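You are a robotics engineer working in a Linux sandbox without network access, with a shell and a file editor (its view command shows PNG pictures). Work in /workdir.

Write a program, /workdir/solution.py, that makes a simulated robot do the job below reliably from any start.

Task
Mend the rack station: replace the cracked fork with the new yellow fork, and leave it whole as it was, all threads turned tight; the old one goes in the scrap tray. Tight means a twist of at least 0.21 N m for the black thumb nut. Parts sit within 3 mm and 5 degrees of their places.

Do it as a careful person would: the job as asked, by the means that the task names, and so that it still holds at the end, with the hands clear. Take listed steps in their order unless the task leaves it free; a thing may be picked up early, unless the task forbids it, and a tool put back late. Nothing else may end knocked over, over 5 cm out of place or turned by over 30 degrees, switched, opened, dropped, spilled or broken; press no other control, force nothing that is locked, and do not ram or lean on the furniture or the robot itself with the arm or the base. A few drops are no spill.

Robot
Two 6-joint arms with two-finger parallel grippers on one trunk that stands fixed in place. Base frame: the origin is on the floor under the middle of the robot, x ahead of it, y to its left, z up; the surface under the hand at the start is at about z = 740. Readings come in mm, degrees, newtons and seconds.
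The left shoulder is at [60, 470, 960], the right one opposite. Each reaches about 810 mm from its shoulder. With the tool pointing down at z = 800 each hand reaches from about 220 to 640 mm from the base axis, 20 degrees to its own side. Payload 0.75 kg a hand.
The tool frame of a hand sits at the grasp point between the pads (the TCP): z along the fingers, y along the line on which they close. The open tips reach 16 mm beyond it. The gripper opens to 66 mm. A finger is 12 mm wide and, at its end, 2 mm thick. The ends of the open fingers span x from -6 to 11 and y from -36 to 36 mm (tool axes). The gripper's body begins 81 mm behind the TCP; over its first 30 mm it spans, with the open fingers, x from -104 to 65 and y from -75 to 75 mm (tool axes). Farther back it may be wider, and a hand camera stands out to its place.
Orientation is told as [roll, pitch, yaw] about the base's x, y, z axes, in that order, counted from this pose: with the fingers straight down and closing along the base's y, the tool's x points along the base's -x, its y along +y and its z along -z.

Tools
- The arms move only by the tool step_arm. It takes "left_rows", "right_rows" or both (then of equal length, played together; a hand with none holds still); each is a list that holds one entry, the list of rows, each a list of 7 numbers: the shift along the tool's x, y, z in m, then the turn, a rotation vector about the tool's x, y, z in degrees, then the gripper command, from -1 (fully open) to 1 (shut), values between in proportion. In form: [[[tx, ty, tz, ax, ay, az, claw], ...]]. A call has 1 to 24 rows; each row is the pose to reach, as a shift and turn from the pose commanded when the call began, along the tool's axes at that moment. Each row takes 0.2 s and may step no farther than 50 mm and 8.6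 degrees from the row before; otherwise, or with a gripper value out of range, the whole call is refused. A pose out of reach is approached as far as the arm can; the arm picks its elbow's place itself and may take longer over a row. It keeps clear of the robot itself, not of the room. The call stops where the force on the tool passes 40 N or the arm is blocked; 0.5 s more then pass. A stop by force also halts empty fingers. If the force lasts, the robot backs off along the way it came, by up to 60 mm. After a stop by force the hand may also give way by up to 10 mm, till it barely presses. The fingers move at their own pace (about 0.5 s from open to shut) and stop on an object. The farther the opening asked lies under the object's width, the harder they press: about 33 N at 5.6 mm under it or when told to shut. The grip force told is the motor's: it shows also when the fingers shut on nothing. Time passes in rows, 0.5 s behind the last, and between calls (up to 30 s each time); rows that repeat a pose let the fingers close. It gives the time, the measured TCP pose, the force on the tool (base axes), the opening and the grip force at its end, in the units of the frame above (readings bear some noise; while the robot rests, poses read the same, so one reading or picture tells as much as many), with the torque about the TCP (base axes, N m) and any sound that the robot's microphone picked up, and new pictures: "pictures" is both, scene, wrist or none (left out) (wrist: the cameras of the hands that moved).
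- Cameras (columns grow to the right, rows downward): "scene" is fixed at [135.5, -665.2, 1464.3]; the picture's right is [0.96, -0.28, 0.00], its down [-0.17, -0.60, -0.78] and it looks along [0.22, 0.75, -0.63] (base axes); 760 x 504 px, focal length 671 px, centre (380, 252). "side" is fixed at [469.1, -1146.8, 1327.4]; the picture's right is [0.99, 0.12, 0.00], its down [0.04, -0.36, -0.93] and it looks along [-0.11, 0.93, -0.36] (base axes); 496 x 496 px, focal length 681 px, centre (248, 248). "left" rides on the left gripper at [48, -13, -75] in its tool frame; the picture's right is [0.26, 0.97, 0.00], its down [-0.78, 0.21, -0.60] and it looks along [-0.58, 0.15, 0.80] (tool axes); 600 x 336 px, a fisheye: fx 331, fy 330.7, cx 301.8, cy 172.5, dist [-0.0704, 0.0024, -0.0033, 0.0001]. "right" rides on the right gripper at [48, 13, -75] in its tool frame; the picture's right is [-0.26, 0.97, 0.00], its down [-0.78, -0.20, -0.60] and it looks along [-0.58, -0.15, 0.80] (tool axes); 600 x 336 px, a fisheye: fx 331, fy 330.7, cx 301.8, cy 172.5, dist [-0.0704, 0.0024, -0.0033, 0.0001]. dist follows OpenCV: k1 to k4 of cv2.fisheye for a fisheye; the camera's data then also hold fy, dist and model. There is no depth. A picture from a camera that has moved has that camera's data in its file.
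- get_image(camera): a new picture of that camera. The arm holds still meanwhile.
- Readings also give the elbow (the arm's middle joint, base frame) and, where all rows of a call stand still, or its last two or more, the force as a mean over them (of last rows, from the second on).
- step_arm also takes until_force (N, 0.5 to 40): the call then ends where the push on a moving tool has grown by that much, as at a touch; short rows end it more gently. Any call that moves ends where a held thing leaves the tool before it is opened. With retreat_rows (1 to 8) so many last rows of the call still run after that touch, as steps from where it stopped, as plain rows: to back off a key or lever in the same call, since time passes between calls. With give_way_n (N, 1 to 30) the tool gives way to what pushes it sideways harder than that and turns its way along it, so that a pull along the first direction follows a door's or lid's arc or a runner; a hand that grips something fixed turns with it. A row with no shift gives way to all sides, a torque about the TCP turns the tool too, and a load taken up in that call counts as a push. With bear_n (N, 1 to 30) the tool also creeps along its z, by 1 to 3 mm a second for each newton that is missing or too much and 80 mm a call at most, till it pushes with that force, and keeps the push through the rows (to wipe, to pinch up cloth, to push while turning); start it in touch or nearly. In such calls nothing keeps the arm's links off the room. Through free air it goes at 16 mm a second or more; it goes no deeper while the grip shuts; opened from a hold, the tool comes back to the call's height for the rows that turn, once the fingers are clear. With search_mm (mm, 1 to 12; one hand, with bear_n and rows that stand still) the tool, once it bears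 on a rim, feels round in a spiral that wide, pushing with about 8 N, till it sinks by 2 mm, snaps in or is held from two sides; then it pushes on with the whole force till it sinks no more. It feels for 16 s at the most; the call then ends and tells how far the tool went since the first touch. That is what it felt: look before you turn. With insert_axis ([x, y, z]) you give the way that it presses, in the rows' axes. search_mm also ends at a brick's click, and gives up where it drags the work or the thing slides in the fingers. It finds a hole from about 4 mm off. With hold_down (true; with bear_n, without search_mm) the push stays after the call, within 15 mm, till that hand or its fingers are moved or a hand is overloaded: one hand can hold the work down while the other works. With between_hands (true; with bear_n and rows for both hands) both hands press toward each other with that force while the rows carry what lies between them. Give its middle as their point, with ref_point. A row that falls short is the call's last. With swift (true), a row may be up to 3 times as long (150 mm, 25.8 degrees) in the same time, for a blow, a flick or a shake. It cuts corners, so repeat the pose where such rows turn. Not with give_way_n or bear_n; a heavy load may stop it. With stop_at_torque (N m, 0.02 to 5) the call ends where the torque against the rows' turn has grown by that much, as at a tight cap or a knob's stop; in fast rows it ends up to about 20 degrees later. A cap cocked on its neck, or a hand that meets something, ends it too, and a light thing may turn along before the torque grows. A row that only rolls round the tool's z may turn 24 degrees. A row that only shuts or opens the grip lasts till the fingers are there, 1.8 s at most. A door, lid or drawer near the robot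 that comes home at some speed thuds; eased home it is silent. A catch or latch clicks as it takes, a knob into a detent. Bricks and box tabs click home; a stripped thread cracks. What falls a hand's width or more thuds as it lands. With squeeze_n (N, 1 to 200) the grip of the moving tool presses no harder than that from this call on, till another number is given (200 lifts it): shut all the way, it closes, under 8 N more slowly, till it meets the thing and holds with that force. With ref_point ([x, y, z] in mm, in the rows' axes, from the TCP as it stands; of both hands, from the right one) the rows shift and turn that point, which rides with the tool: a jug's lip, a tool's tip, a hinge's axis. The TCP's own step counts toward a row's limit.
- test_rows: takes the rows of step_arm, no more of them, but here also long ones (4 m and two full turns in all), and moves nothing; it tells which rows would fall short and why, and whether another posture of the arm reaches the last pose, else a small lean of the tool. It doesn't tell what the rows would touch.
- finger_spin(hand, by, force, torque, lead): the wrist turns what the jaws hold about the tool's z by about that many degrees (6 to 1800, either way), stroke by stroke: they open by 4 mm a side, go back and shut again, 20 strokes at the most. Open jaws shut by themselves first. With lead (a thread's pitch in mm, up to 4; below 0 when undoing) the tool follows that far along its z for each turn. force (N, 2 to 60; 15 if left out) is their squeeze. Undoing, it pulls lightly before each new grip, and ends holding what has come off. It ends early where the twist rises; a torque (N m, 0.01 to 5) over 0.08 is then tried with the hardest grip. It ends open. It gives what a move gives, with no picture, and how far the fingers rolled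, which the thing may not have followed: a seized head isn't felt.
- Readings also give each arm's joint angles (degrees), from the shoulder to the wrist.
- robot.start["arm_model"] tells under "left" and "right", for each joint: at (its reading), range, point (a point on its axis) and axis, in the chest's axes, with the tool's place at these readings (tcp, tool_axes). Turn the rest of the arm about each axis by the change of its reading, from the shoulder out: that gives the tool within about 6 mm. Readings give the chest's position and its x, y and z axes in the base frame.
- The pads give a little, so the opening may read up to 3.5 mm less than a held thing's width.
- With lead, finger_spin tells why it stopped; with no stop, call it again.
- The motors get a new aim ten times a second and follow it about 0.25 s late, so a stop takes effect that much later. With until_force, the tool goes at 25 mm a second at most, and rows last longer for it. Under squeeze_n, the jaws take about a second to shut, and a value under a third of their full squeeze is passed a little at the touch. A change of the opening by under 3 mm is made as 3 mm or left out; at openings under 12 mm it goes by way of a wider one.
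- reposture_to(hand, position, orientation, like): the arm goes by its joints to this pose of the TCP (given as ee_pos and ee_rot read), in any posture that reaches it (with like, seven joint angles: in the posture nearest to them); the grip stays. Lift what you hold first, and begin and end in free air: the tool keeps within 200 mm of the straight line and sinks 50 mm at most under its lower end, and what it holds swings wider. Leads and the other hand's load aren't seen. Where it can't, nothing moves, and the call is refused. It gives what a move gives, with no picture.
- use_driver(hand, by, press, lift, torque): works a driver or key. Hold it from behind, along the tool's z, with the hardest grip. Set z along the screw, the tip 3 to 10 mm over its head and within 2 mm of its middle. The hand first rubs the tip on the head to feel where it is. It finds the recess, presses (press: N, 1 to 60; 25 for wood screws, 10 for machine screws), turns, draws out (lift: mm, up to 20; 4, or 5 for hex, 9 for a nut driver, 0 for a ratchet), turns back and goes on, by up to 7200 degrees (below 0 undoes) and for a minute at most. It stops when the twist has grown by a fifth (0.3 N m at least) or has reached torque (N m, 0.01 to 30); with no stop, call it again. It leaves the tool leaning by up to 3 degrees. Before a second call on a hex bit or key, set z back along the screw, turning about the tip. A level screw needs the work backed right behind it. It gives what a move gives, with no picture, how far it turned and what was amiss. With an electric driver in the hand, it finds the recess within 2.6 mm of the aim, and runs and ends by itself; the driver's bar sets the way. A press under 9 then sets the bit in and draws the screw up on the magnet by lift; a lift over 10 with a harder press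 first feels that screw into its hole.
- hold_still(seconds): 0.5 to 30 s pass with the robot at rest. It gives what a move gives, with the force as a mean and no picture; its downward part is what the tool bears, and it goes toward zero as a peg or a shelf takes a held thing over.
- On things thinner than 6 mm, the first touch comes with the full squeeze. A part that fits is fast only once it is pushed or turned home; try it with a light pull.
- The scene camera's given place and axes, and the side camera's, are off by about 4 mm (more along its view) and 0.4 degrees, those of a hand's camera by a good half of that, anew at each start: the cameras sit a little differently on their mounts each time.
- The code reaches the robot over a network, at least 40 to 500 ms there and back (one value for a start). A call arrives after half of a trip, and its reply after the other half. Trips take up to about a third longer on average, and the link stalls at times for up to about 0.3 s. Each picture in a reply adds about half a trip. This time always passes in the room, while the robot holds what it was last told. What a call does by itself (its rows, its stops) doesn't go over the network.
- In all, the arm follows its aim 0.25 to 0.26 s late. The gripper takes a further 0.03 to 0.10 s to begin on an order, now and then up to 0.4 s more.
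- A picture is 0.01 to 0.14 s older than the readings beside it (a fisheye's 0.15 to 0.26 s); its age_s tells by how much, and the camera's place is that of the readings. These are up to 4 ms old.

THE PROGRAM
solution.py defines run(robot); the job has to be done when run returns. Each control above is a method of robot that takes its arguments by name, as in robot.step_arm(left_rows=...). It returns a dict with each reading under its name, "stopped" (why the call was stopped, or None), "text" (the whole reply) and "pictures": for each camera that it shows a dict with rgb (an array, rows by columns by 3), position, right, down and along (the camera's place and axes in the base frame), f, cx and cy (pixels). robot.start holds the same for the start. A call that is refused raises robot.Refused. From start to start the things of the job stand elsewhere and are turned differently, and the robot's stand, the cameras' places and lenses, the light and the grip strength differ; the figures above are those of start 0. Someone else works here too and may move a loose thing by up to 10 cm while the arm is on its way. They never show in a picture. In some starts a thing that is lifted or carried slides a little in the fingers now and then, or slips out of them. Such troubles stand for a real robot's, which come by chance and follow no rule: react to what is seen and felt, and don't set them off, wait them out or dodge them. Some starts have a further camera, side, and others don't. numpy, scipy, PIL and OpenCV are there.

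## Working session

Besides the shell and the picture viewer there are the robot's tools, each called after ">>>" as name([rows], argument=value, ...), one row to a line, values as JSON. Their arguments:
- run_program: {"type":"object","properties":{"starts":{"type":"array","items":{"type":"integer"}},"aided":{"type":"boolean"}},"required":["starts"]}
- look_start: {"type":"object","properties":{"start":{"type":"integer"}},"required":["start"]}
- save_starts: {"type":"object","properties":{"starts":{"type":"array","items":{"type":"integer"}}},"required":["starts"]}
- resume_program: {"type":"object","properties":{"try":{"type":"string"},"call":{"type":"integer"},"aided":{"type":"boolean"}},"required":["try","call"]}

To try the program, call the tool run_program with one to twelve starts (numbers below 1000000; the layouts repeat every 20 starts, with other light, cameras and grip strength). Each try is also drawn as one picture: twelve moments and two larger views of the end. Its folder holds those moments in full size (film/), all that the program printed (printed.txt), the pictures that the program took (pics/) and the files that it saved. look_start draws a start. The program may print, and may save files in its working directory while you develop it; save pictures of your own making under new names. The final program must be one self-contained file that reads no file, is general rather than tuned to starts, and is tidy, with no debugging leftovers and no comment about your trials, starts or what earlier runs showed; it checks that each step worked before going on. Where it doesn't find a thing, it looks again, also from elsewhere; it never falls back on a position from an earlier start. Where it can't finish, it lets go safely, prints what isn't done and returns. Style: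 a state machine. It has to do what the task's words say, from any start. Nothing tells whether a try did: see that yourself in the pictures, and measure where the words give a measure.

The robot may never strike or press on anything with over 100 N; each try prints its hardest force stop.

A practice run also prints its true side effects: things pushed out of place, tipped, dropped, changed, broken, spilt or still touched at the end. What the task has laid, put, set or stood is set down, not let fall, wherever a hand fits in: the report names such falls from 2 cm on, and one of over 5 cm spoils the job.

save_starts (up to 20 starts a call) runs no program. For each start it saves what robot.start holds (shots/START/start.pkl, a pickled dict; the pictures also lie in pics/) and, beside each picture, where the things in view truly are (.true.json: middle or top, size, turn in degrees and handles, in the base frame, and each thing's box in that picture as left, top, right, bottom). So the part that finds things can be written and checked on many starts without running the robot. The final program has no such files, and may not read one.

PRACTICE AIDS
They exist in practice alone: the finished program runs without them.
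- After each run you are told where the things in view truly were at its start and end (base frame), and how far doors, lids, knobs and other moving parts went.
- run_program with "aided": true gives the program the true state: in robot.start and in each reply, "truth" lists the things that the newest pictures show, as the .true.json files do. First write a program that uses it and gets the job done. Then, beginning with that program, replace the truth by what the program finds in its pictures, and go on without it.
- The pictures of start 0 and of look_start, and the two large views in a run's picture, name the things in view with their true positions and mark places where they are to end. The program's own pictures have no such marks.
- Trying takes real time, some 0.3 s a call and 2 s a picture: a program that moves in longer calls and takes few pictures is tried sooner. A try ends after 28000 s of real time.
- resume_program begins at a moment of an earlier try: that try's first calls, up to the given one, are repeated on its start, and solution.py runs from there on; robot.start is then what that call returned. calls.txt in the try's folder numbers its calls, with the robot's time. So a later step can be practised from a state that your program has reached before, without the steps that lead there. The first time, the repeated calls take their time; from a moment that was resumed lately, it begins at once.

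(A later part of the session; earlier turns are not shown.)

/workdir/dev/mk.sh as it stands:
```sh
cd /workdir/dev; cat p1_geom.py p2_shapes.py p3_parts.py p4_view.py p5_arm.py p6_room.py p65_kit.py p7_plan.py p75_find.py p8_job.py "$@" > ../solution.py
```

```bash
cd /workdir && cat dev/p8_job.py
```

```text
# --------------------------------------------------------------------------
# The job
# --------------------------------------------------------------------------

State = Enum("State", "SURVEY CHOOSE SEARCH APPROACH UNSCREW GRASP SET_DOWN LOWER_ON RUN_DOWN TIGHTEN SLIDE_IN INSPECT "
                      "RECOVER RETIRE DONE")

PITCH = 1.25
STROKE_END = 160.0
GROOVE_PLAY = 2.0
GROOVE_FEELS = np.array([(0, 0), (-2, 0), (2, 0), (0, 1.5), (0, -1.5), (-3.5, 0), (3.5, 0)], float)
FIRST_GAP = 1.2
TOUCH_TWIST = 0.14
WRIST_FRICTION = 0.07
TIGHT_TWISTS = (0.35, 0.35, 0.35, 0.35, 0.32, 0.29, 0.26)
LAST_TIGHTENINGS = 3
MAX_SETBACKS = 25
DEAD_END_SETBACKS = 9
WIDE_LOOK = dict(distance=260, lean=0)
NEAR_LOOK = dict(distance=180, lean=28)


def flat_doubt(shift, yaw):
    return spread(shift, shift, 0.05, 0.05, 0.05, yaw)


class Job:
    """The state machine. Each state's method does its step, checks it, and names the next state."""

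    def __init__(self, robot):
        self.robot = robot
        self.arms = [Arm(robot, "left"), Arm(robot, "right")]
        self.kit = Kit()
        self.station = None
        self.ground = UNSEEN_GROUND
        self.move = None
        self.held = None
        self.setbacks = 0
        self.tightenings_due = 0

    def run(self, state=State.SURVEY):
        while state is not State.DONE:
            try:
                state = getattr(self, state.name.lower())()
            except (Setback, self.robot.Refused, ValueError) as trouble:
                print(f"{state.name.lower()}: {trouble}")
                self.setbacks += DEAD_END_SETBACKS if isinstance(trouble, DeadEnd) else 1
                state = State.DONE if state is State.RETIRE else State.RECOVER

    # Seeing.

    def things(self, *but):
        return [] if self.station is None else [(BASE, self.station)] + self.kit.things(*but)

    def relief(self):
        """The heights to keep above. A lost part may stand anywhere on the table, or where it last was."""
        lost = [part for part in self.kit.those(Place.LOST) if part.at is not None]
        floor = TABLE_Z + max((part.top + 8 for part in lost), default=0)
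        things = self.things() + [(part.shape, part.at) for part in lost]
        return Relief(np.maximum(self.ground, np.float32(floor)), things)

    def load_of(self, arm):
        """The part in this hand, if any."""
        if self.move and self.move.arm is arm and self.move.part.place is Place.HAND:
            return self.move.part
        return None

    def look(self, arm):
        """Takes a hand's picture, checks how its load sits, and takes its bearings on the station."""
        view = arm.look()
        load = self.load_of(arm)
        if load:
            self.watch_load(arm, view, load)
            view.blockers.append((load.shape, inv(arm.mount) @ self.held))
        if self.station is not None:
            firm = [part for part in self.kit.those(Place.SEAT) if part.tight]
            group = [(BASE, pose())] + [(part.shape, inv(self.station) @ part.at) for part in firm]
            arm.sight(view, group, self.station, others=self.kit.things(*firm), least=0.4)
        return view

    def watch_load(self, arm, view, load):
        """Follows a part that slides in the fingers; the holder may also roll between them."""
        pivot = inv(self.held) @ TIPS
        group, guess = [(load.shape, inv(pivot))], inv(arm.mount) @ TIPS
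        roll = np.r_[0, 0, 0, pivot[2, :3]] * (2.0 if load.shape is HOLDER else 0.0)
        others = seen_from(arm.camera, self.things())
        still, slid = (locate(view, group, guess, turned_doubt(spread(*sigmas) + np.outer(roll, roll), guess), others)
                       for sigmas in ((0.3, 0.3, 0.3, 0.3, 0.5, 0.3), (3.5, 0.6, 3.5, 1, 6, 1)))
        fit = slid if slid.score > still.score + 0.06 else still
        if fit.score > 0.42:
            self.held = arm.mount @ fit.at @ inv(pivot)

    def confirm(self, arm, view, part, shift=6.0, least=0.5):
        """Measures anew where a part is that no hand holds. Tells whether it is there, as far as the view shows."""
        doubt = flat_doubt(shift, 0.05 if not part.period else 3.0 if part.shape is HOLDER else shift)
        if part.place is Place.ASTRAY:
            doubt = spread(*[shift / 2] * 6)
        centring = pose(part.shape.middle)
        at, fit = arm.sight(view, [(part.shape, inv(centring))], part.at @ centring, doubt, self.things(part), least)
        if at is not None:
            part.at = at @ inv(centring)
        return at is not None or fit.count < 12

    def is_missing(self, part, sights, least=0.5):
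        """Whether a part ought to show well in one of the sights, and shows in none."""
        fits = [locate(view, part.group, inv(camera) @ part.at, turned_doubt(PLACE_DOUBT, inv(camera)),
                       seen_from(camera, self.things(part))) for view, camera in sights]
        return max((fit.score for fit in fits if fit.count >= 25), default=1) < least

    def review(self, sights):
        """Gives up for lost the parts that are missing in these sights."""
        for part in self.kit.those(Place.SEAT, Place.TABLE, Place.TRAY, Place.ASTRAY):
            if self.is_missing(part, sights):
                part.place = Place.LOST

    @staticmethod
    def lose(part, what):
        part.place = Place.LOST
        raise Setback(f"{part.name} {what}")

    def far_sights(self):
        """Pictures of the whole table from ever more places, each with its camera's pose."""
        view = View(self.robot.get_image(camera="scene")["pictures"]["scene"])
        yield view, view.told
        for shift in ((0, 0, 0), (70, -110, -30), (40, 60, -50)):
            for arm in self.arms:
                self.park(arm, shift)
                yield self.look(arm), arm.camera
                self.park(arm)

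    def close_sights(self, spot, count, distance, lean):
        """Pictures of a spot from the sides that show most of it, as near to that distance and lean as may be."""
        relief, around = self.relief(), spot + np.r_[ring(18, 0, count=8), ring(9, 6, count=4)]
        arms = sorted(self.arms, key=lambda arm: abs(arm.chain.shoulder[1] - spot[1]))
        stands = []
        for yaw in (45, -45, 100, -100, 0, 145, -145):
            for less, away, arm in product((0, lean), distance + np.arange(0, 121, 20), arms):
                tool = hand_at(*spot, yaw, lean - less) @ pose(-carry(arm.mount, (0, -0.15 * away, away)))
                if relief.admits(raised(tool, -15), FULL_GAP, 10) and arm.reaches(tool, 0):
                    camera = tool @ arm.mount
                    shown = unhidden(carry(inv(camera), around), seen_from(camera, self.things())).mean()
                    stands.append((away / 400 + less / 100 - shown, arm, tool))
                    break
        for _, arm, tool in sorted(stands, key=lambda stand: stand[0])[:count]:
            self.park(self.other(arm))
            self.travel(arm, tool)
            yield self.look(arm), arm.camera

    def sweep(self, spot):
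        """Sights of the table: around this spot, then of all of it from afar, then piece by piece."""
        spot = np.r_[spot[:2], TABLE_Z + 20]
        yield from self.close_sights(spot, 2, **WIDE_LOOK)
        for arm in self.arms:
            self.park(arm)
        yield from islice(self.far_sights(), 3)
        pieces = carry(self.station, sheet(-160, 50, -260, 220, 20, 170))
        for piece in sorted(pieces, key=lambda piece: np.linalg.norm(piece - spot)):
            yield from self.close_sights(piece, 1, **WIDE_LOOK)

    def pick_out(self, view, camera, group, spots, yaws, others=(), tint=None):
        """The best fit of the group, upright anywhere on the spots: its pose and its score."""
        back = inv(camera)
        doubt = turned_doubt(spread(5, 5, 1.5, 0.7, 0.7, 5), back)
        fits = [locate(view, group, back @ at, doubt, seen_from(camera, others), tries=1)
                for at in scan(view, camera, group, spots, yaws, others, tint)]
        best = max((fit for fit in fits if fit.count > 20), key=lambda fit: fit.score, default=None)
        if best is None:
            return None, 0.0
        at = camera @ best.at
        return upright(*at[:2, 3], TABLE_Z, yaw_of(at)), best.score

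    def find(self, part, sights):
        """Looks for a part that stands on the table until a picture shows it well."""
        x, y = self.station[:2, 3]
        spots = grid(max(x - 280, STAND_FRONT), x + 80, y - 360, y + 340, 4)
        yaws = np.arange(0, part.period, 6 if part.shape is TRAY else 10)
        best, best_score = None, 0.52
        for view, camera in sights:
            at, score = self.pick_out(view, camera, part.group, spots, yaws, self.things(part), part.tint)
            if score > best_score:
                best, best_score = at, score
            if best_score > 0.68:
                break
        if best is None:
            raise DeadEnd(f"{part.name} is nowhere to be seen")
        part.place, part.at = Place.TABLE, part.alike(best)

    # Moving.

    def other(self, arm):
        return self.arms[arm is self.arms[0]]

    def go(self, arm, target, **options):
        reply = arm.go(target, **options)
        load = self.load_of(arm)
        if load and abs(arm.gap - self.move.width) > 3.5:
            load.at = arm.tool @ self.held
            self.lose(load, "has left the hand")
        if reply["stopped"]:
            raise Setback(f"the {arm.side} arm was stopped")

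    def travel(self, arm, target):
        """Goes to the target over everything in the way.

        A load is carried slowly and low. The tall holder goes step by step, for it would topple if it slid down in the
        fingers and were dragged on.
        """
        load, target = self.load_of(arm), arm.within_reach(target)
        line = [arm.tool, *arm.course(arm.tool, target, 12.0)[:-4], target]
        heights = np.array([tool[2, 3] for tool in line])
        levels = np.full(len(line), heights.min()) if load else heights
        relief = self.relief()
        points = np.r_[HAND_BODY, finger_points(arm.gap), carry(self.held, load.cloud) if load else np.zeros((0, 3))]
        for _ in range(2):
            tools = [arm.within_reach(raised(tool, rise)) for tool, rise in zip(line, levels - heights)]
            needed = [tool[2, 3] + 14 - relief.room(carry(tool, points), 16) for tool in tools]
            levels = np.maximum(levels, 4 * np.ceil(maximum_filter1d(needed, 3) / 4))
        levels = np.minimum(np.maximum.accumulate(levels), np.maximum.accumulate(levels[::-1])[::-1])
        bends = np.flatnonzero(np.r_[True, np.abs(np.diff(levels, 2)) > 0.5, True])
        if load is self.kit.holder:
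            bends = range(len(line))
        for stop in [raised(line[k], levels[k] - heights[k]) for k in bends] + [target]:
            if np.abs(between(arm.tool, arm.within_reach(stop))).max() > 4:
                self.go(arm, stop, pace=12.0 if load else 30.0)

    def park(self, arm, shift=(0, 0, 0)):
        """Takes a hand up and out to its own side, from where its camera overlooks the table."""
        side = 1 if arm.side == "left" else -1
        x, y, z = np.array([230, 330, 1030]) + shift
        middle = (450, 0) if self.station is None else self.station[:2, 3] - (60, 0)
        self.travel(arm, hand_at(x, side * y, z, np.degrees(np.arctan2(middle[1] - side * y, middle[0] - x))))

    def draw(self, shift, steps=1):
        """Draws the held part straight out by this shift, and on while the soft arm lags far behind."""
        part, arm = self.move.part, self.move.arm
        begin, length = arm.tool, np.linalg.norm(shift)
        for share in chain(np.arange(1, steps + 1) / steps, 1 + np.array([4, 8, 12]) / length):
            self.go(arm, pose(share * shift) @ begin, pace=4.0, free=False)
            if between(begin, arm.tool)[:3] @ unit(shift) > length - 7:
                return
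        self.go(arm, begin, pace=4.0, free=False)
        self.lose(part, "does not come free")

    def way_out_of_fork(self):
        """If the hand holds the holder between a fork's prongs: the shift that takes it out."""
        part = self.move.part
        x, y, z = (inv(self.station @ part.seat) @ self.move.arm.tool @ self.held)[:3, 3]
        if part.shape is HOLDER and -50 < x < 10 and abs(y) < 12 and abs(z) < 10:
            return self.station[:3, :3] @ (-70 - x, 0, 1.5)
        return None

    def holding(self, height):
        """The tool's pose that has the held part this far above its target."""
        return raised(self.move.target, height) @ inv(self.held)

    def off_target(self):
        """The step from its target to where the held part is."""
        return between(self.move.target, self.move.arm.tool @ self.held)

    def press_down(self, rest=0.0, wiggle=0.0):
        """Lowers the held part until the hand lags behind because it stands. Gives its height there."""
        for height in rest - np.array([2.5, 5, 7.5, 10, 13]):
            self.go(self.move.arm, self.holding(height), pace=1.2, free=False, wiggle=wiggle)
            stands = self.off_target()[2]
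            if stands - height > 3 and (stands < rest + 2.5 or stands - height > 10):
                break
        return stands

    def let_go(self, place):
        """Opens the hand and draws it up clear of the part. Gives a picture from there."""
        move, part = self.move, self.move.part
        at = move.arm.tool @ self.held
        floor = move.target[2, 3] + (part.rest if place is Place.SEAT else 0)
        part.at = at if place is Place.LOST else upright(*at[:2, 3], floor, yaw_of(at))
        part.place = place
        self.withdraw()
        return self.look(move.arm)

    def withdraw(self):
        arm = self.move.arm
        arm.fingers_to(self.move.opening)
        self.go(arm, drawn_up(arm.tool, self.clear_height() + 10), pace=15.0, free=False)

    def clear_height(self):
        """How far over its grip the fingertips are clear of the part's top."""
        part = self.move.part
        return carry(part.at, part.cloud)[:, 2].max() + 26 - (part.at @ self.move.grip)[2, 3]

    # States.

    def survey(self):
        kit = self.kit
        for arm in self.arms:
            self.park(arm)
        seated = [kit.old_fork, kit.bar, *kit.nuts, kit.holder]
        group = [(BASE, pose())] + [(part.shape, part.seat) for part in seated]
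        for view, camera in self.far_sights():
            at, score = self.pick_out(view, camera, group, grid(280, 640, -300, 300, 5), range(-30, 31, 10))
            if score > 0.52:
                self.station = at
                break
        else:
            raise DeadEnd("the station is nowhere to be seen")
        for part in seated:
            part.place, part.at = Place.SEAT, self.station @ part.seat
        sights = self.far_sights()
        first = list(islice(sights, 3))
        for part in (kit.tray, kit.new_fork):
            self.find(part, chain(first, sights))
        self.ground = ground_heights(first, self.things(), self.station)
< truncated lines 311-337 >
...rt.middle())
        first = list(islice(sweep, 2))
        self.review(first)
        if self.kit.those(Place.LOST) != lost:
            return State.CHOOSE
        finder = Finder(part, self.kit, self.station)
        sights, tried, best, best_score = [], [], None, 0.47
        for sight in chain(first, sweep):
            sights.append(sight)
            hint = finder.hint(sights, last, tried)
            if hint is not None:
                part.at = hint
                tried.append(part.middle())
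                score, at = finder.identify(hint, [*self.close_sights(part.middle(), 3, **NEAR_LOOK), sight][:3])
                if score > best_score:
                    best, best_score = at, score
                part.at = last
            if best_score > 0.62 or len(tried) > 5:
                break
        if best is None:
            raise DeadEnd(f"{part.name} is nowhere to be seen")
        finder.note(best)
        return State.CHOOSE

    def approach(self):
        """Comes down over the part with open fingers, looking at each height."""
        part, arm, grip = self.move.part, self.move.arm, self.move.grip
        self.park(self.other(arm))
        to_spin = part.shape is NUT and part.place is Place.SEAT
        clear, hover = self.clear_height(), 9.0 if to_spin else 0.0
        self.travel(arm, drawn_up(part.at @ grip, clear + 45))
        arm.fingers_to(self.move.opening)
        for height in (clear, 0, 0):
            view = self.look(arm)
            if part.place is Place.SEAT:
                if height and self.is_missing(part, [(view, arm.camera)], 0.4):
                    self.lose(part, "is not on its seat")
            elif not self.confirm(arm, view, part, least=0.5 if height else 0.4):
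                self.lose(part, "is not where it was")
            elif np.abs(between(self.move.start, part.at)).max() > 12:
                return State.CHOOSE
            if height or arm.tool[2, 3] > (part.at @ grip)[2, 3] + hover + 6:
                self.go(arm, drawn_up(part.at @ grip, max(height, hover)), pace=10.0)
        if to_spin:
            if self.move.goal is not Place.SEAT:
                return State.UNSCREW
            return State.TIGHTEN if part.run_down else State.RUN_DOWN
        if not arm.settle(arm.within_reach(part.at @ grip), 0.9, 1.2):
            raise Setback(f"the fingers don't get around {part.name}")
        return State.GRASP

    def shut_on(self):
        """Grips the part; the holder with a short stroke, lest the fingers snap at its cone if it slides down."""
        part, arm, width = self.move.part, self.move.arm, self.move.width
        arm.fingers_to(width - 5.5 if part.shape is HOLDER else 0)
        if abs(arm.gap - width) > 3.5:
            self.lose(part, "is not between the fingers")

    def grasp(self):
        part, arm = self.move.part, self.move.arm
        self.shut_on()
        self.confirm(arm, self.look(arm), part, {Place.SEAT: 0.5, Place.TABLE: 1.5, Place.ASTRAY: 4.0}[part.place], 0.4)
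        self.held = inv(arm.tool) @ part.at
        rise = 16 if part.place is Place.TABLE else max(part.lift + 4, 16)
        part.place, sideways = Place.HAND, self.way_out_of_fork()
        if sideways is None:
            self.draw(rise * UP)
        else:
            self.draw(sideways, 8)
        if self.move.goal is not Place.SEAT:
            return State.SET_DOWN
        return State.SLIDE_IN if part.shape is HOLDER else State.LOWER_ON

    def nut_height(self):
        return self.move.part.at[2, 3] - TABLE_Z - NUT_SEAT

    def take_nut_anew(self, twist):
        """Opens the fingers, turns the wrist there, measures how high the nut stands and grips it."""
        nut, arm = self.move.part, self.move.arm
        if arm.claw > 0:
            arm.fingers_to(nut.opening)
        arm.roll(twist - arm.twist, rest=3)
        view = self.look(arm)
        at, _ = arm.sight(view, nut.group, nut.at, spread(0.3, 0.3, 2.5, 1, 1, 0.05), self.things(nut))
        if at is not None:
            nut.at = raised(nut.at, 0.7 * (at[2, 3] - nut.at[2, 3]))
        tool = nut.at @ self.move.grip
        if not arm.settle(tool @ rolled(yaw_of(inv(tool) @ arm.tool)), 1.3, 2.5):
            raise Setback(f"the fingers don't get around {nut.name}")
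        self.shut_on()

    def turn_nut(self, angle, **options):
        """Turns the nut, clockwise above zero, by one stroke at most. Tells whether it stopped the hand."""
        nut, arm, way = self.move.part, self.move.arm, np.sign(angle)
        if arm.claw < 1 or way * (arm.twist + angle) > STROKE_END:
            self.take_nut_anew(-way * STROKE_END)
            if way > 0 and self.nut_height() > nut.rest - 2:
                self.go(arm, raised(arm.tool, (nut.at @ self.move.grip)[2, 3] - arm.tool[2, 3] - 5), free=False)
        before = arm.twist
        reply = arm.roll(way * min(abs(angle), STROKE_END - way * before), **options)
        nut.at = raised(nut.at, min(PITCH * (before - arm.twist) / 360, nut.rest - self.nut_height()))
        return bool(reply["stopped"])

    def unscrew(self):
        nut, arm = self.move.part, self.move.arm
        nut.tight = nut.run_down = nut.bears = False
        for _ in range(14):
            self.turn_nut(-2 * STROKE_END)
            if self.nut_height() > nut.rest - 1.5:
                begin = arm.tool
                self.go(arm, raised(begin, 10), free=False)
                if arm.tool[2, 3] > begin[2, 3] + 4:
                    self.held, nut.place = inv(begin) @ nut.at, Place.HAND
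                    self.draw(16 * UP)
                    return State.SET_DOWN
                self.go(arm, begin, free=False)
        raise Setback(f"{nut.name} does not come off")

    def set_down(self):
        """Carries the held part to its spot on the table or in the tray, and lets go of it once it stands."""
        move, tray = self.move, self.kit.tray
        part, arm = move.part, move.arm
        self.look(arm)
        for _ in range(3):
            part.at = arm.tool @ self.held
            move.target = Planner(part, self.kit, self.arms, self.station, self.ground).put_away(move, inv(self.held))
            self.travel(arm, self.holding(50 if move.goal is Place.TRAY else 30))
            view = self.look(arm)
            if move.goal is not Place.TRAY:
                break
            before = tray.at
            if not self.confirm(arm, view, tray):
                self.find(tray, chain([(view, arm.camera)], self.far_sights()))
            move.target = tray.at @ inv(before) @ move.target
            if np.abs(between(before, tray.at)).max() < 10:
                break
        self.go(arm, self.holding(14), pace=8.0)
        self.look(arm)
        self.go(arm, self.holding(6), pace=2.0)
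        if not -10 < self.press_down() < 6:
            if move.goal is Place.TABLE:
                self.ground = np.maximum(self.ground, tops([(part.shape, move.target)]))
            raise Setback(f"{part.name} does not come to stand")
        if move.lay is not None:
            self.setbacks += 1
            self.let_go(Place.LOST)
        elif not self.confirm(arm, self.let_go(move.goal), part):
            self.lose(part, "is not where it was put")
        return State.CHOOSE

    def lower_on(self):
        """Threads the part onto its pins or studs."""
        part, arm, seat = self.move.part, self.move.arm, self.move.target
        self.travel(arm, self.holding(part.lead + 24))
        self.look(arm)
        for attempt in range(12):
            self.go(arm, self.holding(part.lead + 12), pace=5.0)
            self.look(arm)
            self.go(arm, self.holding(part.lead + 4), pace=1.5)
            if np.linalg.norm(self.off_target()[:2]) > 1.5 and attempt % 3 < 2:
                continue
            self.go(arm, self.holding(part.lead - 6), pace=0.55, free=False, wiggle=0.2 + 0.02 * attempt)
            self.look(arm)
            if self.off_target()[2] < part.lead - 2.8:
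                break
        else:
            raise Setback(f"{part.name} does not go on")
        if self.press_down(part.rest, wiggle=0.15) > part.rest + 3:
            raise Setback(f"{part.name} sticks on its way down")
        part.tight = part.run_down = part.bears = False
        view = self.let_go(Place.SEAT)
        part.at = raised(seat, part.rest)
        if not self.confirm(arm, view, part, 0.7):
            self.lose(part, "is not on its seat")
        part.tight = part.shape is not NUT
        return State.CHOOSE

    def run_down(self):
        """Runs a nut down to just short of the bar, which rocks on the fork if one nut bears on it alone."""
        nut = self.move.part
        second = any(other.run_down for other in self.kit.nuts)
        for _ in range(18):
            rest = self.nut_height() - (-1.5 if second else FIRST_GAP)
            if rest < 0.2:
                break
            if self.turn_nut(360 * rest / PITCH, stop_at_torque=TOUCH_TWIST):
                self.turn_nut(-130)
                if self.nut_height() < 2.5:
                    break
        else:
            raise Setback(f"{nut.name} does not run down")
        nut.run_down = True
        self.withdraw()
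        return State.CHOOSE

    def tighten(self):
        """Turns a nut down on the bar, then on in small steps until two readings in a row tell that it is tight.

        The twist aimed at lies well over the one asked for. It is eased where the fingers slip grip after grip.
        """
        nut, arm = self.move.part, self.move.arm
        nut.bears = nut.bears or any(self.turn_nut(160, pace=8.0, stop_at_torque=TOUCH_TWIST) for _ in range(7))
        if not nut.bears:
            raise Setback(f"{nut.name} does not come to bear")
        for tight in TIGHT_TWISTS:
            twists = [0.0]
            while len(twists) < 16 and arm.gap > nut.width - 1.5:
                self.turn_nut(5 if twists[-1] < 0.2 else 3)
                twists.append(arm.resistance - WRIST_FRICTION)
                if min(twists[-2:]) > tight - 0.04 and np.mean(twists[-2:]) > tight:
                    nut.tight, nut.at = True, self.station @ nut.seat
                    self.doubt_next_nut()
                    self.withdraw()
                    return State.CHOOSE
            self.take_nut_anew(wrap(arm.twist - 70, 180))
        raise Setback(f"{nut.name} does not get tight")

    def doubt_next_nut(self):
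        """The clamp may settle as the holder goes in, so the nuts are then tightened again, turn and turn about."""
        if self.tightenings_due:
            self.tightenings_due -= 1
            self.kit.nuts[self.tightenings_due % 2].tight = False

    def slide_in(self):
        """Slides the holder's groove into the fork, feeling sideways and up and down where it doesn't go."""
        part, arm, fork = self.move.part, self.move.arm, self.kit.new_fork
        seat = self.move.target = fork.at @ inv(fork.seat) @ part.seat
        groove = np.array([0, 0, GROOVE_PLAY])

        def tool(x, side=0.0, height=0.0):
            return seat @ pose(groove + (x, side, height)) @ inv(self.held)

        def where():
            return (inv(seat) @ arm.tool @ self.held)[:3, 3] - groove

        def push_home(trim):
            feels, wish = iter(GROOVE_FEELS), np.zeros(2)
            while where()[0] < -1.5:
                before = where()[0]
                self.go(arm, tool(min(before + 11, 6), *wish + trim), pace=0.9, free=False, wiggle=0.15)
                trim = np.clip(trim + 0.6 * (wish - where()[1:]), -3, 3)
                if where()[0] < min(before + 4, -1.5):
                    wish = next(feels, None)
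                    if wish is None:
                        return False
                    self.go(arm, tool(where()[0] - 6, *wish + trim), pace=1.5, free=False)
            return True

        self.travel(arm, tool(-70, 0, 10))
        self.look(arm)
        allowance = np.zeros(2)
        for _ in range(4):
            self.go(arm, tool(-46, *allowance), pace=4.0)
            self.look(arm)
            arm.settle(tool(-38, *allowance), 1.2, 1.0)
            if push_home(allowance):
                break
            allowance = np.clip(allowance - 0.75 * where()[1:], -2, 2)
        else:
            raise Setback(f"{part.name} does not go into the fork")
        self.look(arm)
        self.go(arm, tool(4), pace=1.0, free=False, wiggle=0.15)
        self.press_down()
        part.tight = False
        seen = self.confirm(arm, self.let_go(Place.SEAT), part, 2.0)
        off = between(seat, part.at)
        if not seen or np.linalg.norm(off[:2]) > 2.5 or abs(off[5]) > 4:
            self.lose(part, "is not on its seat")
        part.tight, self.tightenings_due = True, LAST_TIGHTENINGS
        self.doubt_next_nut()
        return State.CHOOSE

    def inspect(self):
        """Looks over the finished work."""
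        spots = carry(self.station, (-30, 0, BAR_SEAT)), self.kit.old_fork.middle() + 10 * UP
        self.review([*self.close_sights(spots[0], 2, **WIDE_LOOK), *self.close_sights(spots[1], 1, **WIDE_LOOK)])
        if self.kit.those(Place.LOST):
            raise Setback("a part is not where it was put")
        return State.RETIRE

    def recover(self):
        """Draws the hand back from where things went wrong. What it holds is put down, to be taken anew."""
        move = self.move
        if self.setbacks > MAX_SETBACKS + 2:
            return State.RETIRE
        if move is None:
            return State.CHOOSE
        part, arm = move.part, move.arm
        part.failures += 1
        if part.place is not Place.HAND:
            arm.fingers_to(move.opening)
            self.go(arm, drawn_up(arm.tool, 50), pace=10.0, free=False)
            return State.CHOOSE
        sideways = self.way_out_of_fork()
        if sideways is not None:
            self.go(arm, pose(sideways) @ arm.tool, pace=4.0, free=False)
        self.go(arm, raised(arm.tool, 40), pace=4.0, free=False)
        move.goal, move.target = Place.TABLE, move.start
        return State.SET_DOWN

    def retire(self):
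        """Tells what is left undone, lets down what is still held, and takes the hands clear."""
        for part, goal in self.kit.undone():
            print(f"not done: {part.name} is not {'in the scrap tray' if goal is Place.TRAY else 'on its seat'}")
        for nut in self.kit.nuts:
            if not nut.tight:
                print(f"not done: {nut.name} is not tight")
        if self.move:
            part, arm = self.move.part, self.move.arm
            if part.place is Place.HAND:
                fall = self.relief().room(carry(arm.tool @ self.held, part.cloud), 0)
                arm.go(raised(arm.tool, -max(fall, 0)), pace=4.0, free=False)
                part.place, part.at = Place.LOST, arm.tool @ self.held
            arm.fingers_to(self.move.opening)
        for arm in self.arms:
            self.park(arm)
        return State.DONE


def run(robot):
    Job(robot).run()
```

```bash
cd /workdir && sed -n 1420,1465p solution.py; grep -n "openings\b" dev/p7_plan.py | head
```

```text
        moves.append(move)
        part.place = move.goal
        part.at = upright(*move.target[:2, 3], TABLE_Z, yaw_of(move.target)) if move.lay else move.target
        need = kit.need()
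    for part, (place, at) in zip(kit.all, states):
        part.place, part.at = place, at
    return moves, need is None


def next_move(kit, arms, station, ground):
    """The move that rights the topmost stray part; else the first of a way that ends the job, or gets farthest."""
    for part in sorted(kit.those(Place.ASTRAY), key=lambda part: -part.middle()[2]):
        move = Planner(part, kit, arms, station, ground).righting()
        if move:
            return move
    nut = kit.nut_to_turn()
    first = (nut, Place.SEAT) if nut else None
    parked = [part for part in kit.those(Place.TABLE)[::-1] if part is not kit.tray]
    trials = [(variant, first) for variant in range(6)]
    trials += [(variant, (part, Place.TABLE)) for variant in (0, 1, 3) for part in parked]
    best = []
    for variant, opening in trials:
        moves, whole = rehearse(kit, arms, station, ground, variant, opening)
        if whole:
            return moves[0]
        if opening == first and len(moves) > len(best):
            best = moves
    if not best:
        raise DeadEnd(f"no hand can move {(first or kit.need())[0].name}")
    return best[0]


# --------------------------------------------------------------------------
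# The search for a part that has fallen or been moved
# --------------------------------------------------------------------------

ROUGH = spread(5, 5, 1.5, 1, 1, 6)
FLAT = spread(3, 3, 0.5, 0.5, 0.5, 5)
TWIN = spread(1, 1, 1, 2, 2, 5)
SIGHT_DOUBT = spread(1.2, 1.2, 1.2, 0.5, 0.5, 0.5)
PLACE_DOUBT = spread(2.5, 2.5, 1.5, 0.6, 0.6, 1.5)


def mark_belies(view, at, others):
    """How far a picture speaks against a nut's being this way up: its top face alone bears a white stroke."""
    facing = -unit(at[:3, 3]) @ at[:3, 2]
```

```bash
cd /workdir && sed -i 's/\btrials\b/ways/g' dev/p7_plan.py && sh dev/mk.sh && sed -n 1436,1443p solution.py && python dev/lint.py | tail -3 && python -c "import ast;ast.parse(open('solution.py').read())" && cp solution.py dev/final_058.py && grep -n "\bways\b" solution.py
```

```text
    first = (nut, Place.SEAT) if nut else None
    parked = [part for part in kit.those(Place.TABLE)[::-1] if part is not kit.tray]
    ways = [(variant, first) for variant in range(6)]
    ways += [(variant, (part, Place.TABLE)) for variant in (0, 1, 3) for part in parked]
    best = []
    for variant, opening in ways:
        moves, whole = rehearse(kit, arms, station, ground, variant, opening)
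        if whole:
unused retire 2233
attrs never read set()
triple blanks []
1438:    ways = [(variant, first) for variant in range(6)]
1439:    ways += [(variant, (part, Place.TABLE)) for variant in (0, 1, 3) for part in parked]
1441:    for variant, opening in ways:
```

>>> run_program(starts=[110,111,112,113,114,115,116,117,118,119])

```text
start 110: the program ran to its end; ended at 1500 s after 746 calls; force stops 0; side effects: none; picture: runs/058_start110/film.png
truly, at the start (base frame, mm): yellow fork middle [400.0, 101.0, 747.0], turned 114.0 degrees; clamp bar middle [455.0, -60.0, 830.0], turned -90.0 degrees; empty tool holder middle [395.0, -60.0, 831.0], turned -90.0 degrees; black thumb nut middle [455.0, -12.0, 845.0], turned -90.0 degrees; black thumb nut middle [455.0, -108.0, 845.0], turned -90.0 degrees; cracked fork middle [425.0, -60.0, 817.0], turned -90.0 degrees; fork scrap top [440.0, -260.0, 744.0], turned -90.0 degrees; scrap tray middle [440.0, -260.0, 752.0], turned -90.0 degrees; rack station leaflet middle [637.0, -60.0, 873.0], turned -90.0 degrees; long sanding strip middle [460.0, -430.0, 763.0], turned 0.0 degrees; flange disc middle [355.0, -430.0, 744.0], turned -90.0 degrees; long sanding strip middle [460.0, -468.0, 763.0], turned 0.0 degrees; long sanding strip middle [460.0, -506.0, 763.0], turned 0.0 degrees; flange disc middle [355.0, -520.0, 744.0], turned -90.0 degrees; long strip rack middle [460.0, -525.0, 747.0], turned -90.0 degrees; long sanding strip middle [460.0, -544.0, 763.0], turned 0.0 degrees
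truly, at the end (base frame, mm): yellow fork middle [425.0, -59.0, 817.0], turned -90.0 degrees; clamp bar middle [455.0, -61.0, 830.0], turned -90.0 degrees; empty tool holder middle [396.0, -60.0, 831.0], turned -91.0 degrees; black thumb nut middle [455.0, -12.0, 845.0], turned 37.0 degrees; black thumb nut middle [455.0, -108.0, 845.0], turned -3.0 degrees; cracked fork middle [438.0, -261.0, 751.0], turned -90.0 degrees; fork scrap top [439.0, -263.0, 744.0], turned -90.0 degrees; flange disc middle [355.0, -430.0, 744.0], turned -90.0 degrees; scrap tray middle [439.0, -263.0, 752.0], turned -90.0 degrees; flange disc middle [355.0, -520.0, 744.0], turned -90.0 degrees; long sanding strip middle [460.0, -430.0, 763.0], turned 0.0 degrees; long sanding strip middle [460.0, -468.0, 763.0], turned 0.0 degrees; long sanding strip middle [460.0, -506.0, 763.0], turned 0.0 degrees; slotted hub middle [345.0, -610.0, 758.0], turned -90.0 degrees; long sanding strip middle [460.0, -544.0, 763.0], turned 0.0 degrees; long strip rack middle [460.0, -525.0, 747.0], turned -90.0 degrees

start 111: the program ran to its end; ended at 1843 s after 792 calls; force stops 0; side effects: none; picture: runs/058_start111/film.png
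truly, at the start (base frame, mm): yellow fork middle [416.0, 124.0, 747.0], turned 19.0 degrees; clamp bar middle [405.0, -60.0, 830.0], turned -90.0 degrees; empty tool holder middle [345.0, -60.0, 831.0], turned -90.0 degrees; black thumb nut middle [405.0, -12.0, 845.0], turned -90.0 degrees; black thumb nut middle [405.0, -108.0, 845.0], turned -90.0 degrees; cracked fork middle [375.0, -60.0, 817.0], turned -90.0 degrees; fork scrap top [390.0, -260.0, 744.0], turned -90.0 degrees; scrap tray middle [390.0, -260.0, 752.0], turned -90.0 degrees; rack station leaflet middle [587.0, -60.0, 873.0], turned -90.0 degrees; long sanding strip middle [410.0, -430.0, 763.0], turned 0.0 degrees; flange disc middle [305.0, -430.0, 744.0], turned -90.0 degrees; long sanding strip middle [410.0, -468.0, 763.0], turned 0.0 degrees; long sanding strip middle [410.0, -506.0, 763.0], turned 0.0 degrees; long strip rack middle [410.0, -525.0, 747.0], turned -90.0 degrees; long sanding strip middle [410.0, -544.0, 763.0], turned 0.0 degrees; flange disc middle [305.0, -520.0, 744.0], turned -90.0 degrees
truly, at the end (base frame, mm): yellow fork middle [375.0, -60.0, 817.0], turned -90.0 degrees; clamp bar middle [404.0, -61.0, 830.0], turned -90.0 degrees; empty tool holder middle [345.0, -60.0, 831.0], turned -91.0 degrees; black thumb nut middle [405.0, -12.0, 845.0], turned -89.0 degrees; black thumb nut middle [405.0, -108.0, 845.0], turned 3.0 degrees; cracked fork middle [388.0, -260.0, 751.0], turned -92.0 degrees; fork scrap top [390.0, -260.0, 744.0], turned -90.0 degrees; flange disc middle [305.0, -430.0, 744.0], turned -90.0 degrees; scrap tray middle [390.0, -260.0, 752.0], turned -90.0 degrees; long sanding strip middle [410.0, -430.0, 763.0], turned 0.0 degrees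; long sanding strip middle [410.0, -468.0, 763.0], turned 0.0 degrees; flange disc middle [305.0, -520.0, 744.0], turned -90.0 degrees; long sanding strip middle [410.0, -506.0, 763.0], turned 0.0 degrees; long sanding strip middle [410.0, -544.0, 763.0], turned 0.0 degrees; long strip rack middle [410.0, -525.0, 747.0], turned -90.0 degrees; slotted hub middle [295.0, -610.0, 758.0], turned -90.0 degrees
lower_on: the yellow fork has left the hand

start 112: the program ran to its end; ended at 1763 s after 789 calls; force stops 0; side effects: none; picture: runs/058_start112/film.png
truly, at the start (base frame, mm): yellow fork middle [318.0, 317.0, 747.0], turned -137.0 degrees; clamp bar middle [405.0, 90.0, 830.0], turned -90.0 degrees; empty tool holder middle [345.0, 90.0, 831.0], turned -90.0 degrees; black thumb nut middle [405.0, 138.0, 845.0], turned -90.0 degrees; black thumb nut middle [405.0, 42.0, 845.0], turned -90.0 degrees; cracked fork middle [375.0, 90.0, 817.0], turned -90.0 degrees; fork scrap top [390.0, -110.0, 744.0], turned -90.0 degrees; scrap tray middle [390.0, -110.0, 752.0], turned -90.0 degrees; long sanding strip middle [410.0, -280.0, 763.0], turned 0.0 degrees; flange disc middle [305.0, -280.0, 744.0], turned -90.0 degrees; long sanding strip middle [410.0, -318.0, 763.0], turned 0.0 degrees; rack station leaflet middle [591.0, 97.0, 873.0], turned -90.0 degrees; long sanding strip middle [410.0, -356.0, 763.0], turned 0.0 degrees; flange disc middle [305.0, -370.0, 744.0], turned -90.0 degrees; long strip rack middle [410.0, -375.0, 747.0], turned -90.0 degrees; long sanding strip middle [410.0, -394.0, 763.0], turned 0.0 degrees
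truly, at the end (base frame, mm): yellow fork middle [375.0, 90.0, 817.0], turned -90.0 degrees; clamp bar middle [405.0, 89.0, 830.0], turned -90.0 degrees; empty tool holder middle [346.0, 89.0, 831.0], turned -91.0 degrees; black thumb nut middle [405.0, 138.0, 845.0], turned -60.0 degrees; black thumb nut middle [405.0, 42.0, 845.0], turned -29.0 degrees; cracked fork middle [388.0, -107.0, 751.0], turned -89.0 degrees; fork scrap top [390.0, -110.0, 744.0], turned -90.0 degrees; flange disc middle [305.0, -280.0, 744.0], turned -90.0 degrees; flange disc middle [305.0, -370.0, 744.0], turned -90.0 degrees; slotted hub middle [295.0, -460.0, 758.0], turned -90.0 degrees; long sanding strip middle [410.0, -318.0, 763.0], turned 0.0 degrees; long sanding strip middle [410.0, -356.0, 763.0], turned 0.0 degrees; long sanding strip middle [410.0, -280.0, 763.0], turned 0.0 degrees; long sanding strip middle [410.0, -394.0, 763.0], turned 0.0 degrees; long strip rack middle [410.0, -375.0, 747.0], turned -90.0 degrees; long sanding strip middle [410.0, -432.0, 763.0], turned 0.0 degrees
approach: the right nut is not where it was

start 113: the program ran to its end; ended at 1669 s after 773 calls; force stops 0; side effects: none; picture: runs/058_start113/film.png
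truly, at the start (base frame, mm): yellow fork middle [332.0, 199.0, 747.0], turned -132.0 degrees; clamp bar middle [405.0, -10.0, 830.0], turned -90.0 degrees; empty tool holder middle [345.0, -10.0, 831.0], turned -90.0 degrees; black thumb nut middle [405.0, 38.0, 845.0], turned -90.0 degrees; black thumb nut middle [405.0, -58.0, 845.0], turned -90.0 degrees; cracked fork middle [375.0, -10.0, 817.0], turned -90.0 degrees; fork scrap top [390.0, -210.0, 744.0], turned -90.0 degrees; scrap tray middle [390.0, -210.0, 752.0], turned -90.0 degrees; rack station leaflet middle [587.0, -10.0, 873.0], turned -90.0 degrees; long sanding strip middle [410.0, -380.0, 763.0], turned 0.0 degrees; flange disc middle [305.0, -380.0, 744.0], turned -90.0 degrees; long sanding strip middle [410.0, -418.0, 763.0], turned 0.0 degrees; long sanding strip middle [410.0, -456.0, 763.0], turned 0.0 degrees; flange disc middle [305.0, -470.0, 744.0], turned -90.0 degrees; long strip rack middle [410.0, -475.0, 747.0], turned -90.0 degrees
truly, at the end (base frame, mm): yellow fork middle [375.0, -10.0, 817.0], turned -90.0 degrees; clamp bar middle [405.0, -11.0, 830.0], turned -90.0 degrees; empty tool holder middle [346.0, -10.0, 831.0], turned -91.0 degrees; black thumb nut middle [405.0, 38.0, 845.0], turned -48.0 degrees; black thumb nut middle [405.0, -58.0, 845.0], turned -72.0 degrees; cracked fork middle [386.0, -211.0, 751.0], turned -90.0 degrees; fork scrap top [390.0, -213.0, 744.0], turned -90.0 degrees; flange disc middle [305.0, -380.0, 744.0], turned -90.0 degrees; long sanding strip middle [410.0, -380.0, 763.0], turned 0.0 degrees; flange disc middle [305.0, -470.0, 744.0], turned -90.0 degrees; long sanding strip middle [410.0, -418.0, 763.0], turned 0.0 degrees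; scrap tray middle [390.0, -213.0, 752.0], turned -90.0 degrees; long sanding strip middle [410.0, -456.0, 763.0], turned 0.0 degrees; long sanding strip middle [410.0, -494.0, 763.0], turned 0.0 degrees; slotted hub middle [295.0, -560.0, 758.0], turned -90.0 degrees; long strip rack middle [410.0, -475.0, 747.0], turned -90.0 degrees

start 114: the program ran to its end; ended at 1414 s after 748 calls; force stops 0; side effects: none; picture: runs/058_start114/film.png
truly, at the start (base frame, mm): yellow fork middle [430.0, 118.0, 747.0], turned 133.0 degrees; clamp bar middle [505.0, -110.0, 830.0], turned -90.0 degrees; empty tool holder middle [445.0, -110.0, 831.0], turned -90.0 degrees; black thumb nut middle [505.0, -62.0, 845.0], turned -90.0 degrees; black thumb nut middle [505.0, -158.0, 845.0], turned -90.0 degrees; cracked fork middle [475.0, -110.0, 817.0], turned -90.0 degrees; fork scrap top [490.0, -310.0, 744.0], turned -90.0 degrees
truly, at the end (base frame, mm): yellow fork middle [475.0, -110.0, 817.0], turned -90.0 degrees; clamp bar middle [506.0, -109.0, 830.0], turned -90.0 degrees; empty tool holder middle [446.0, -110.0, 831.0], turned -91.0 degrees; black thumb nut middle [505.0, -62.0, 845.0], turned -9.0 degrees; black thumb nut middle [505.0, -158.0, 845.0], turned -8.0 degrees; cracked fork middle [484.0, -311.0, 751.0], turned -90.0 degrees; fork scrap top [490.0, -312.0, 744.0], turned -90.0 degrees; flange disc middle [405.0, -480.0, 744.0], turned -90.0 degrees; scrap tray middle [490.0, -312.0, 752.0], turned -90.0 degrees; flange disc middle [405.0, -570.0, 744.0], turned -90.0 degrees; long sanding strip middle [510.0, -480.0, 763.0], turned 0.0 degrees; long sanding strip middle [510.0, -518.0, 763.0], turned 0.0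 degrees

start 115: the program ran to its end; ended at 1320 s after 732 calls; force stops 0; side effects: none; picture: runs/058_start115/film.png
truly, at the start (base frame, mm): yellow fork middle [446.0, 273.0, 747.0], turned -57.0 degrees; clamp bar middle [455.0, 90.0, 830.0], turned -90.0 degrees; empty tool holder middle [395.0, 90.0, 831.0], turned -90.0 degrees; black thumb nut middle [455.0, 138.0, 845.0], turned -90.0 degrees; black thumb nut middle [455.0, 42.0, 845.0], turned -90.0 degrees; cracked fork middle [425.0, 90.0, 817.0], turned -90.0 degrees; fork scrap top [440.0, -110.0, 744.0], turned -90.0 degrees; scrap tray middle [440.0, -110.0, 752.0], turned -90.0 degrees; flange disc middle [355.0, -280.0, 744.0], turned -90.0 degrees; long sanding strip middle [460.0, -280.0, 763.0], turned 0.0 degrees; rack station leaflet middle [637.0, 90.0, 873.0], turned -90.0 degrees; long sanding strip middle [460.0, -318.0, 763.0], turned 0.0 degrees; long sanding strip middle [460.0, -356.0, 763.0], turned 0.0 degrees; flange disc middle [355.0, -370.0, 744.0], turned -90.0 degrees; long strip rack middle [460.0, -375.0, 747.0], turned -90.0 degrees; long sanding strip middle [460.0, -394.0, 763.0], turned 0.0 degrees
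truly, at the end (base frame, mm): yellow fork middle [425.0, 90.0, 817.0], turned -90.0 degrees; clamp bar middle [455.0, 89.0, 830.0], turned -90.0 degrees; empty tool holder middle [395.0, 90.0, 831.0], turned -91.0 degrees; black thumb nut middle [455.0, 138.0, 845.0], turned -42.0 degrees; black thumb nut middle [455.0, 42.0, 845.0], turned -23.0 degrees; cracked fork middle [425.0, -110.0, 751.0], turned -75.0 degrees; fork scrap top [440.0, -110.0, 744.0], turned -90.0 degrees; flange disc middle [355.0, -280.0, 744.0], turned -90.0 degrees; flange disc middle [355.0, -370.0, 744.0], turned -90.0 degrees; slotted hub middle [345.0, -460.0, 758.0], turned -90.0 degrees; long sanding strip middle [460.0, -318.0, 763.0], turned 0.0 degrees; long sanding strip middle [460.0, -280.0, 763.0], turned 0.0 degrees; long sanding strip middle [460.0, -356.0, 763.0], turned 0.0 degrees; long sanding strip middle [460.0, -394.0, 763.0], turned 0.0 degrees; long strip rack middle [460.0, -375.0, 747.0], turned -90.0 degrees; long sanding strip middle [460.0, -432.0, 763.0], turned 0.0 degrees

start 116: the program ran to its end; ended at 1769 s after 734 calls; force stops 0; side effects: none; picture: runs/058_start116/film.png
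truly, at the start (base frame, mm): yellow fork middle [347.0, 228.0, 747.0], turned -45.0 degrees; clamp bar middle [455.0, 40.0, 830.0], turned -90.0 degrees; empty tool holder middle [395.0, 40.0, 831.0], turned -90.0 degrees; black thumb nut middle [455.0, 88.0, 845.0], turned -90.0 degrees; black thumb nut middle [455.0, -8.0, 845.0], turned -90.0 degrees; cracked fork middle [425.0, 40.0, 817.0], turned -90.0 degrees; fork scrap top [440.0, -160.0, 744.0], turned -90.0 degrees; scrap tray middle [440.0, -160.0, 752.0], turned -90.0 degrees; rack station leaflet middle [637.0, 40.0, 873.0], turned -90.0 degrees; flange disc middle [355.0, -330.0, 744.0], turned -90.0 degrees; long sanding strip middle [460.0, -330.0, 763.0], turned 0.0 degrees; long sanding strip middle [460.0, -368.0, 763.0], turned 0.0 degrees; long sanding strip middle [460.0, -406.0, 763.0], turned 0.0 degrees; flange disc middle [355.0, -420.0, 744.0], turned -90.0 degrees
truly, at the end (base frame, mm): yellow fork middle [425.0, 40.0, 817.0], turned -90.0 degrees; clamp bar middle [456.0, 39.0, 830.0], turned -90.0 degrees; empty tool holder middle [396.0, 40.0, 831.0], turned -90.0 degrees; black thumb nut middle [455.0, 88.0, 845.0], turned -87.0 degrees; black thumb nut middle [455.0, -8.0, 845.0], turned 40.0 degrees; cracked fork middle [436.0, -159.0, 751.0], turned -89.0 degrees; fork scrap top [440.0, -160.0, 744.0], turned -90.0 degrees; flange disc middle [355.0, -330.0, 744.0], turned -90.0 degrees; flange disc middle [355.0, -420.0, 744.0], turned -90.0 degrees; slotted hub middle [345.0, -510.0, 758.0], turned -90.0 degrees; long sanding strip middle [460.0, -330.0, 763.0], turned 0.0 degrees; long sanding strip middle [460.0, -368.0, 763.0], turned 0.0 degrees; long sanding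 strip middle [460.0, -406.0, 763.0], turned 0.0 degrees; long sanding strip middle [460.0, -444.0, 763.0], turned 0.0 degrees; long strip rack middle [460.0, -425.0, 747.0], turned -90.0 degrees; long sanding strip middle [460.0, -482.0, 763.0], turned 0.0 degrees

start 117: the program ran to its end; ended at 1370 s after 712 calls; force stops 0; side effects: none; picture: runs/058_start117/film.png
truly, at the start (base frame, mm): yellow fork middle [312.0, 188.0, 747.0], turned -143.0 degrees; clamp bar middle [405.0, 40.0, 830.0], turned -90.0 degrees; empty tool holder middle [345.0, 40.0, 831.0], turned -90.0 degrees; black thumb nut middle [405.0, 88.0, 845.0], turned -90.0 degrees; black thumb nut middle [405.0, -8.0, 845.0], turned -90.0 degrees; cracked fork middle [375.0, 40.0, 817.0], turned -90.0 degrees; fork scrap top [390.0, -160.0, 744.0], turned -90.0 degrees; scrap tray middle [390.0, -160.0, 752.0], turned -90.0 degrees; rack station leaflet middle [587.0, 40.0, 873.0], turned -90.0 degrees; long sanding strip middle [410.0, -330.0, 763.0], turned 0.0 degrees; flange disc middle [305.0, -330.0, 744.0], turned -90.0 degrees; long sanding strip middle [410.0, -368.0, 763.0], turned 0.0 degrees; long sanding strip middle [410.0, -406.0, 763.0], turned 0.0 degrees; flange disc middle [305.0, -420.0, 744.0], turned -90.0 degrees; long strip rack middle [410.0, -425.0, 747.0], turned -90.0 degrees
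truly, at the end (base frame, mm): yellow fork middle [375.0, 40.0, 817.0], turned -90.0 degrees; clamp bar middle [405.0, 41.0, 830.0], turned -90.0 degrees; empty tool holder middle [346.0, 40.0, 831.0], turned -91.0 degrees; black thumb nut middle [405.0, 88.0, 845.0], turned -3.0 degrees; black thumb nut middle [405.0, -8.0, 845.0], turned -118.0 degrees; cracked fork middle [387.0, -158.0, 751.0], turned -90.0 degrees; fork scrap top [390.0, -160.0, 744.0], turned -90.0 degrees; flange disc middle [305.0, -330.0, 744.0], turned -90.0 degrees; flange disc middle [305.0, -420.0, 744.0], turned -90.0 degrees; long sanding strip middle [410.0, -330.0, 763.0], turned 0.0 degrees; long sanding strip middle [410.0, -368.0, 763.0], turned 0.0 degrees; long sanding strip middle [410.0, -406.0, 763.0], turned 0.0 degrees; slotted hub middle [295.0, -510.0, 758.0], turned -90.0 degrees; long sanding strip middle [410.0, -444.0, 763.0], turned 0.0 degrees; long strip rack middle [410.0, -425.0, 747.0], turned -90.0 degrees; long sanding strip middle [410.0, -482.0, 763.0], turned 0.0 degrees

start 118: the program ran to its end; ended at 1733 s after 839 calls; force stops 0; side effects: none; picture: runs/058_start118/film.png
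truly, at the start (base frame, mm): yellow fork middle [343.0, 65.0, 747.0], turned 69.0 degrees; clamp bar middle [455.0, -60.0, 830.0], turned -90.0 degrees; empty tool holder middle [395.0, -60.0, 831.0], turned -90.0 degrees; black thumb nut middle [455.0, -12.0, 845.0], turned -90.0 degrees; black thumb nut middle [455.0, -108.0, 845.0], turned -90.0 degrees; cracked fork middle [425.0, -60.0, 817.0], turned -90.0 degrees; fork scrap top [440.0, -260.0, 744.0], turned -90.0 degrees; scrap tray middle [440.0, -260.0, 752.0], turned -90.0 degrees; flange disc middle [355.0, -430.0, 744.0], turned -90.0 degrees; rack station leaflet middle [637.0, -60.0, 873.0], turned -90.0 degrees; long sanding strip middle [460.0, -430.0, 763.0], turned 0.0 degrees
truly, at the end (base frame, mm): yellow fork middle [425.0, -60.0, 817.0], turned -89.0 degrees; clamp bar middle [455.0, -60.0, 830.0], turned -90.0 degrees; empty tool holder middle [395.0, -61.0, 831.0], turned -89.0 degrees; black thumb nut middle [455.0, -12.0, 845.0], turned 19.0 degrees; black thumb nut middle [455.0, -108.0, 845.0], turned -24.0 degrees; cracked fork middle [434.0, -259.0, 751.0], turned -92.0 degrees; fork scrap top [440.0, -261.0, 744.0], turned -90.0 degrees; flange disc middle [355.0, -430.0, 744.0], turned -90.0 degrees; flange disc middle [355.0, -520.0, 744.0], turned -90.0 degrees; long sanding strip middle [460.0, -430.0, 763.0], turned 0.0 degrees; long sanding strip middle [460.0, -468.0, 763.0], turned 0.0 degrees; scrap tray middle [440.0, -261.0, 752.0], turned -90.0 degrees; long sanding strip middle [460.0, -506.0, 763.0], turned 0.0 degrees; slotted hub middle [345.0, -610.0, 758.0], turned -90.0 degrees; long sanding strip middle [460.0, -544.0, 763.0], turned 0.0 degrees; long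 strip rack middle [460.0, -525.0, 747.0], turned -90.0 degrees
approach: the yellow fork is not where it was
approach: the yellow fork is not where it was
approach: the right nut is not where it was

start 119: the program ran to its end; ended at 1605 s after 817 calls; force stops 0; side effects: none; picture: runs/058_start119/film.png
truly, at the start (base frame, mm): yellow fork middle [292.0, 43.0, 747.0], turned 0.0 degrees; clamp bar middle [455.0, 40.0, 830.0], turned -90.0 degrees; empty tool holder middle [395.0, 40.0, 831.0], turned -90.0 degrees; black thumb nut middle [455.0, 88.0, 845.0], turned -90.0 degrees; black thumb nut middle [455.0, -8.0, 845.0], turned -90.0 degrees; cracked fork middle [425.0, 40.0, 817.0], turned -90.0 degrees; fork scrap top [440.0, -160.0, 744.0], turned -90.0 degrees; rack station leaflet middle [637.0, 40.0, 873.0], turned -90.0 degrees; scrap tray middle [440.0, -160.0, 752.0], turned -90.0 degrees; flange disc middle [355.0, -330.0, 744.0], turned -90.0 degrees; long sanding strip middle [460.0, -330.0, 763.0], turned 0.0 degrees
truly, at the end (base frame, mm): yellow fork middle [425.0, 39.0, 817.0], turned -90.0 degrees; clamp bar middle [455.0, 40.0, 830.0], turned -90.0 degrees; empty tool holder middle [395.0, 39.0, 831.0], turned -90.0 degrees; black thumb nut middle [455.0, 88.0, 845.0], turned -47.0 degrees; black thumb nut middle [455.0, -8.0, 845.0], turned -100.0 degrees; cracked fork middle [437.0, -160.0, 751.0], turned -89.0 degrees; fork scrap top [439.0, -161.0, 744.0], turned -90.0 degrees; flange disc middle [355.0, -330.0, 744.0], turned -90.0 degrees; flange disc middle [355.0, -420.0, 744.0], turned -90.0 degrees; long sanding strip middle [460.0, -330.0, 763.0], turned 0.0 degrees; slotted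 hub middle [345.0, -510.0, 758.0], turned -90.0 degrees; long sanding strip middle [460.0, -368.0, 763.0], turned 0.0 degrees; long sanding strip middle [460.0, -406.0, 763.0], turned 0.0 degrees; long sanding strip middle [460.0, -444.0, 763.0], turned 0.0 degrees; long strip rack middle [460.0, -425.0, 747.0], turned -90.0 degrees; scrap tray middle [439.0, -161.0, 752.0], turned -90.0 degrees
unscrew: the right nut has left the hand
unscrew: the right nut has left the hand
```

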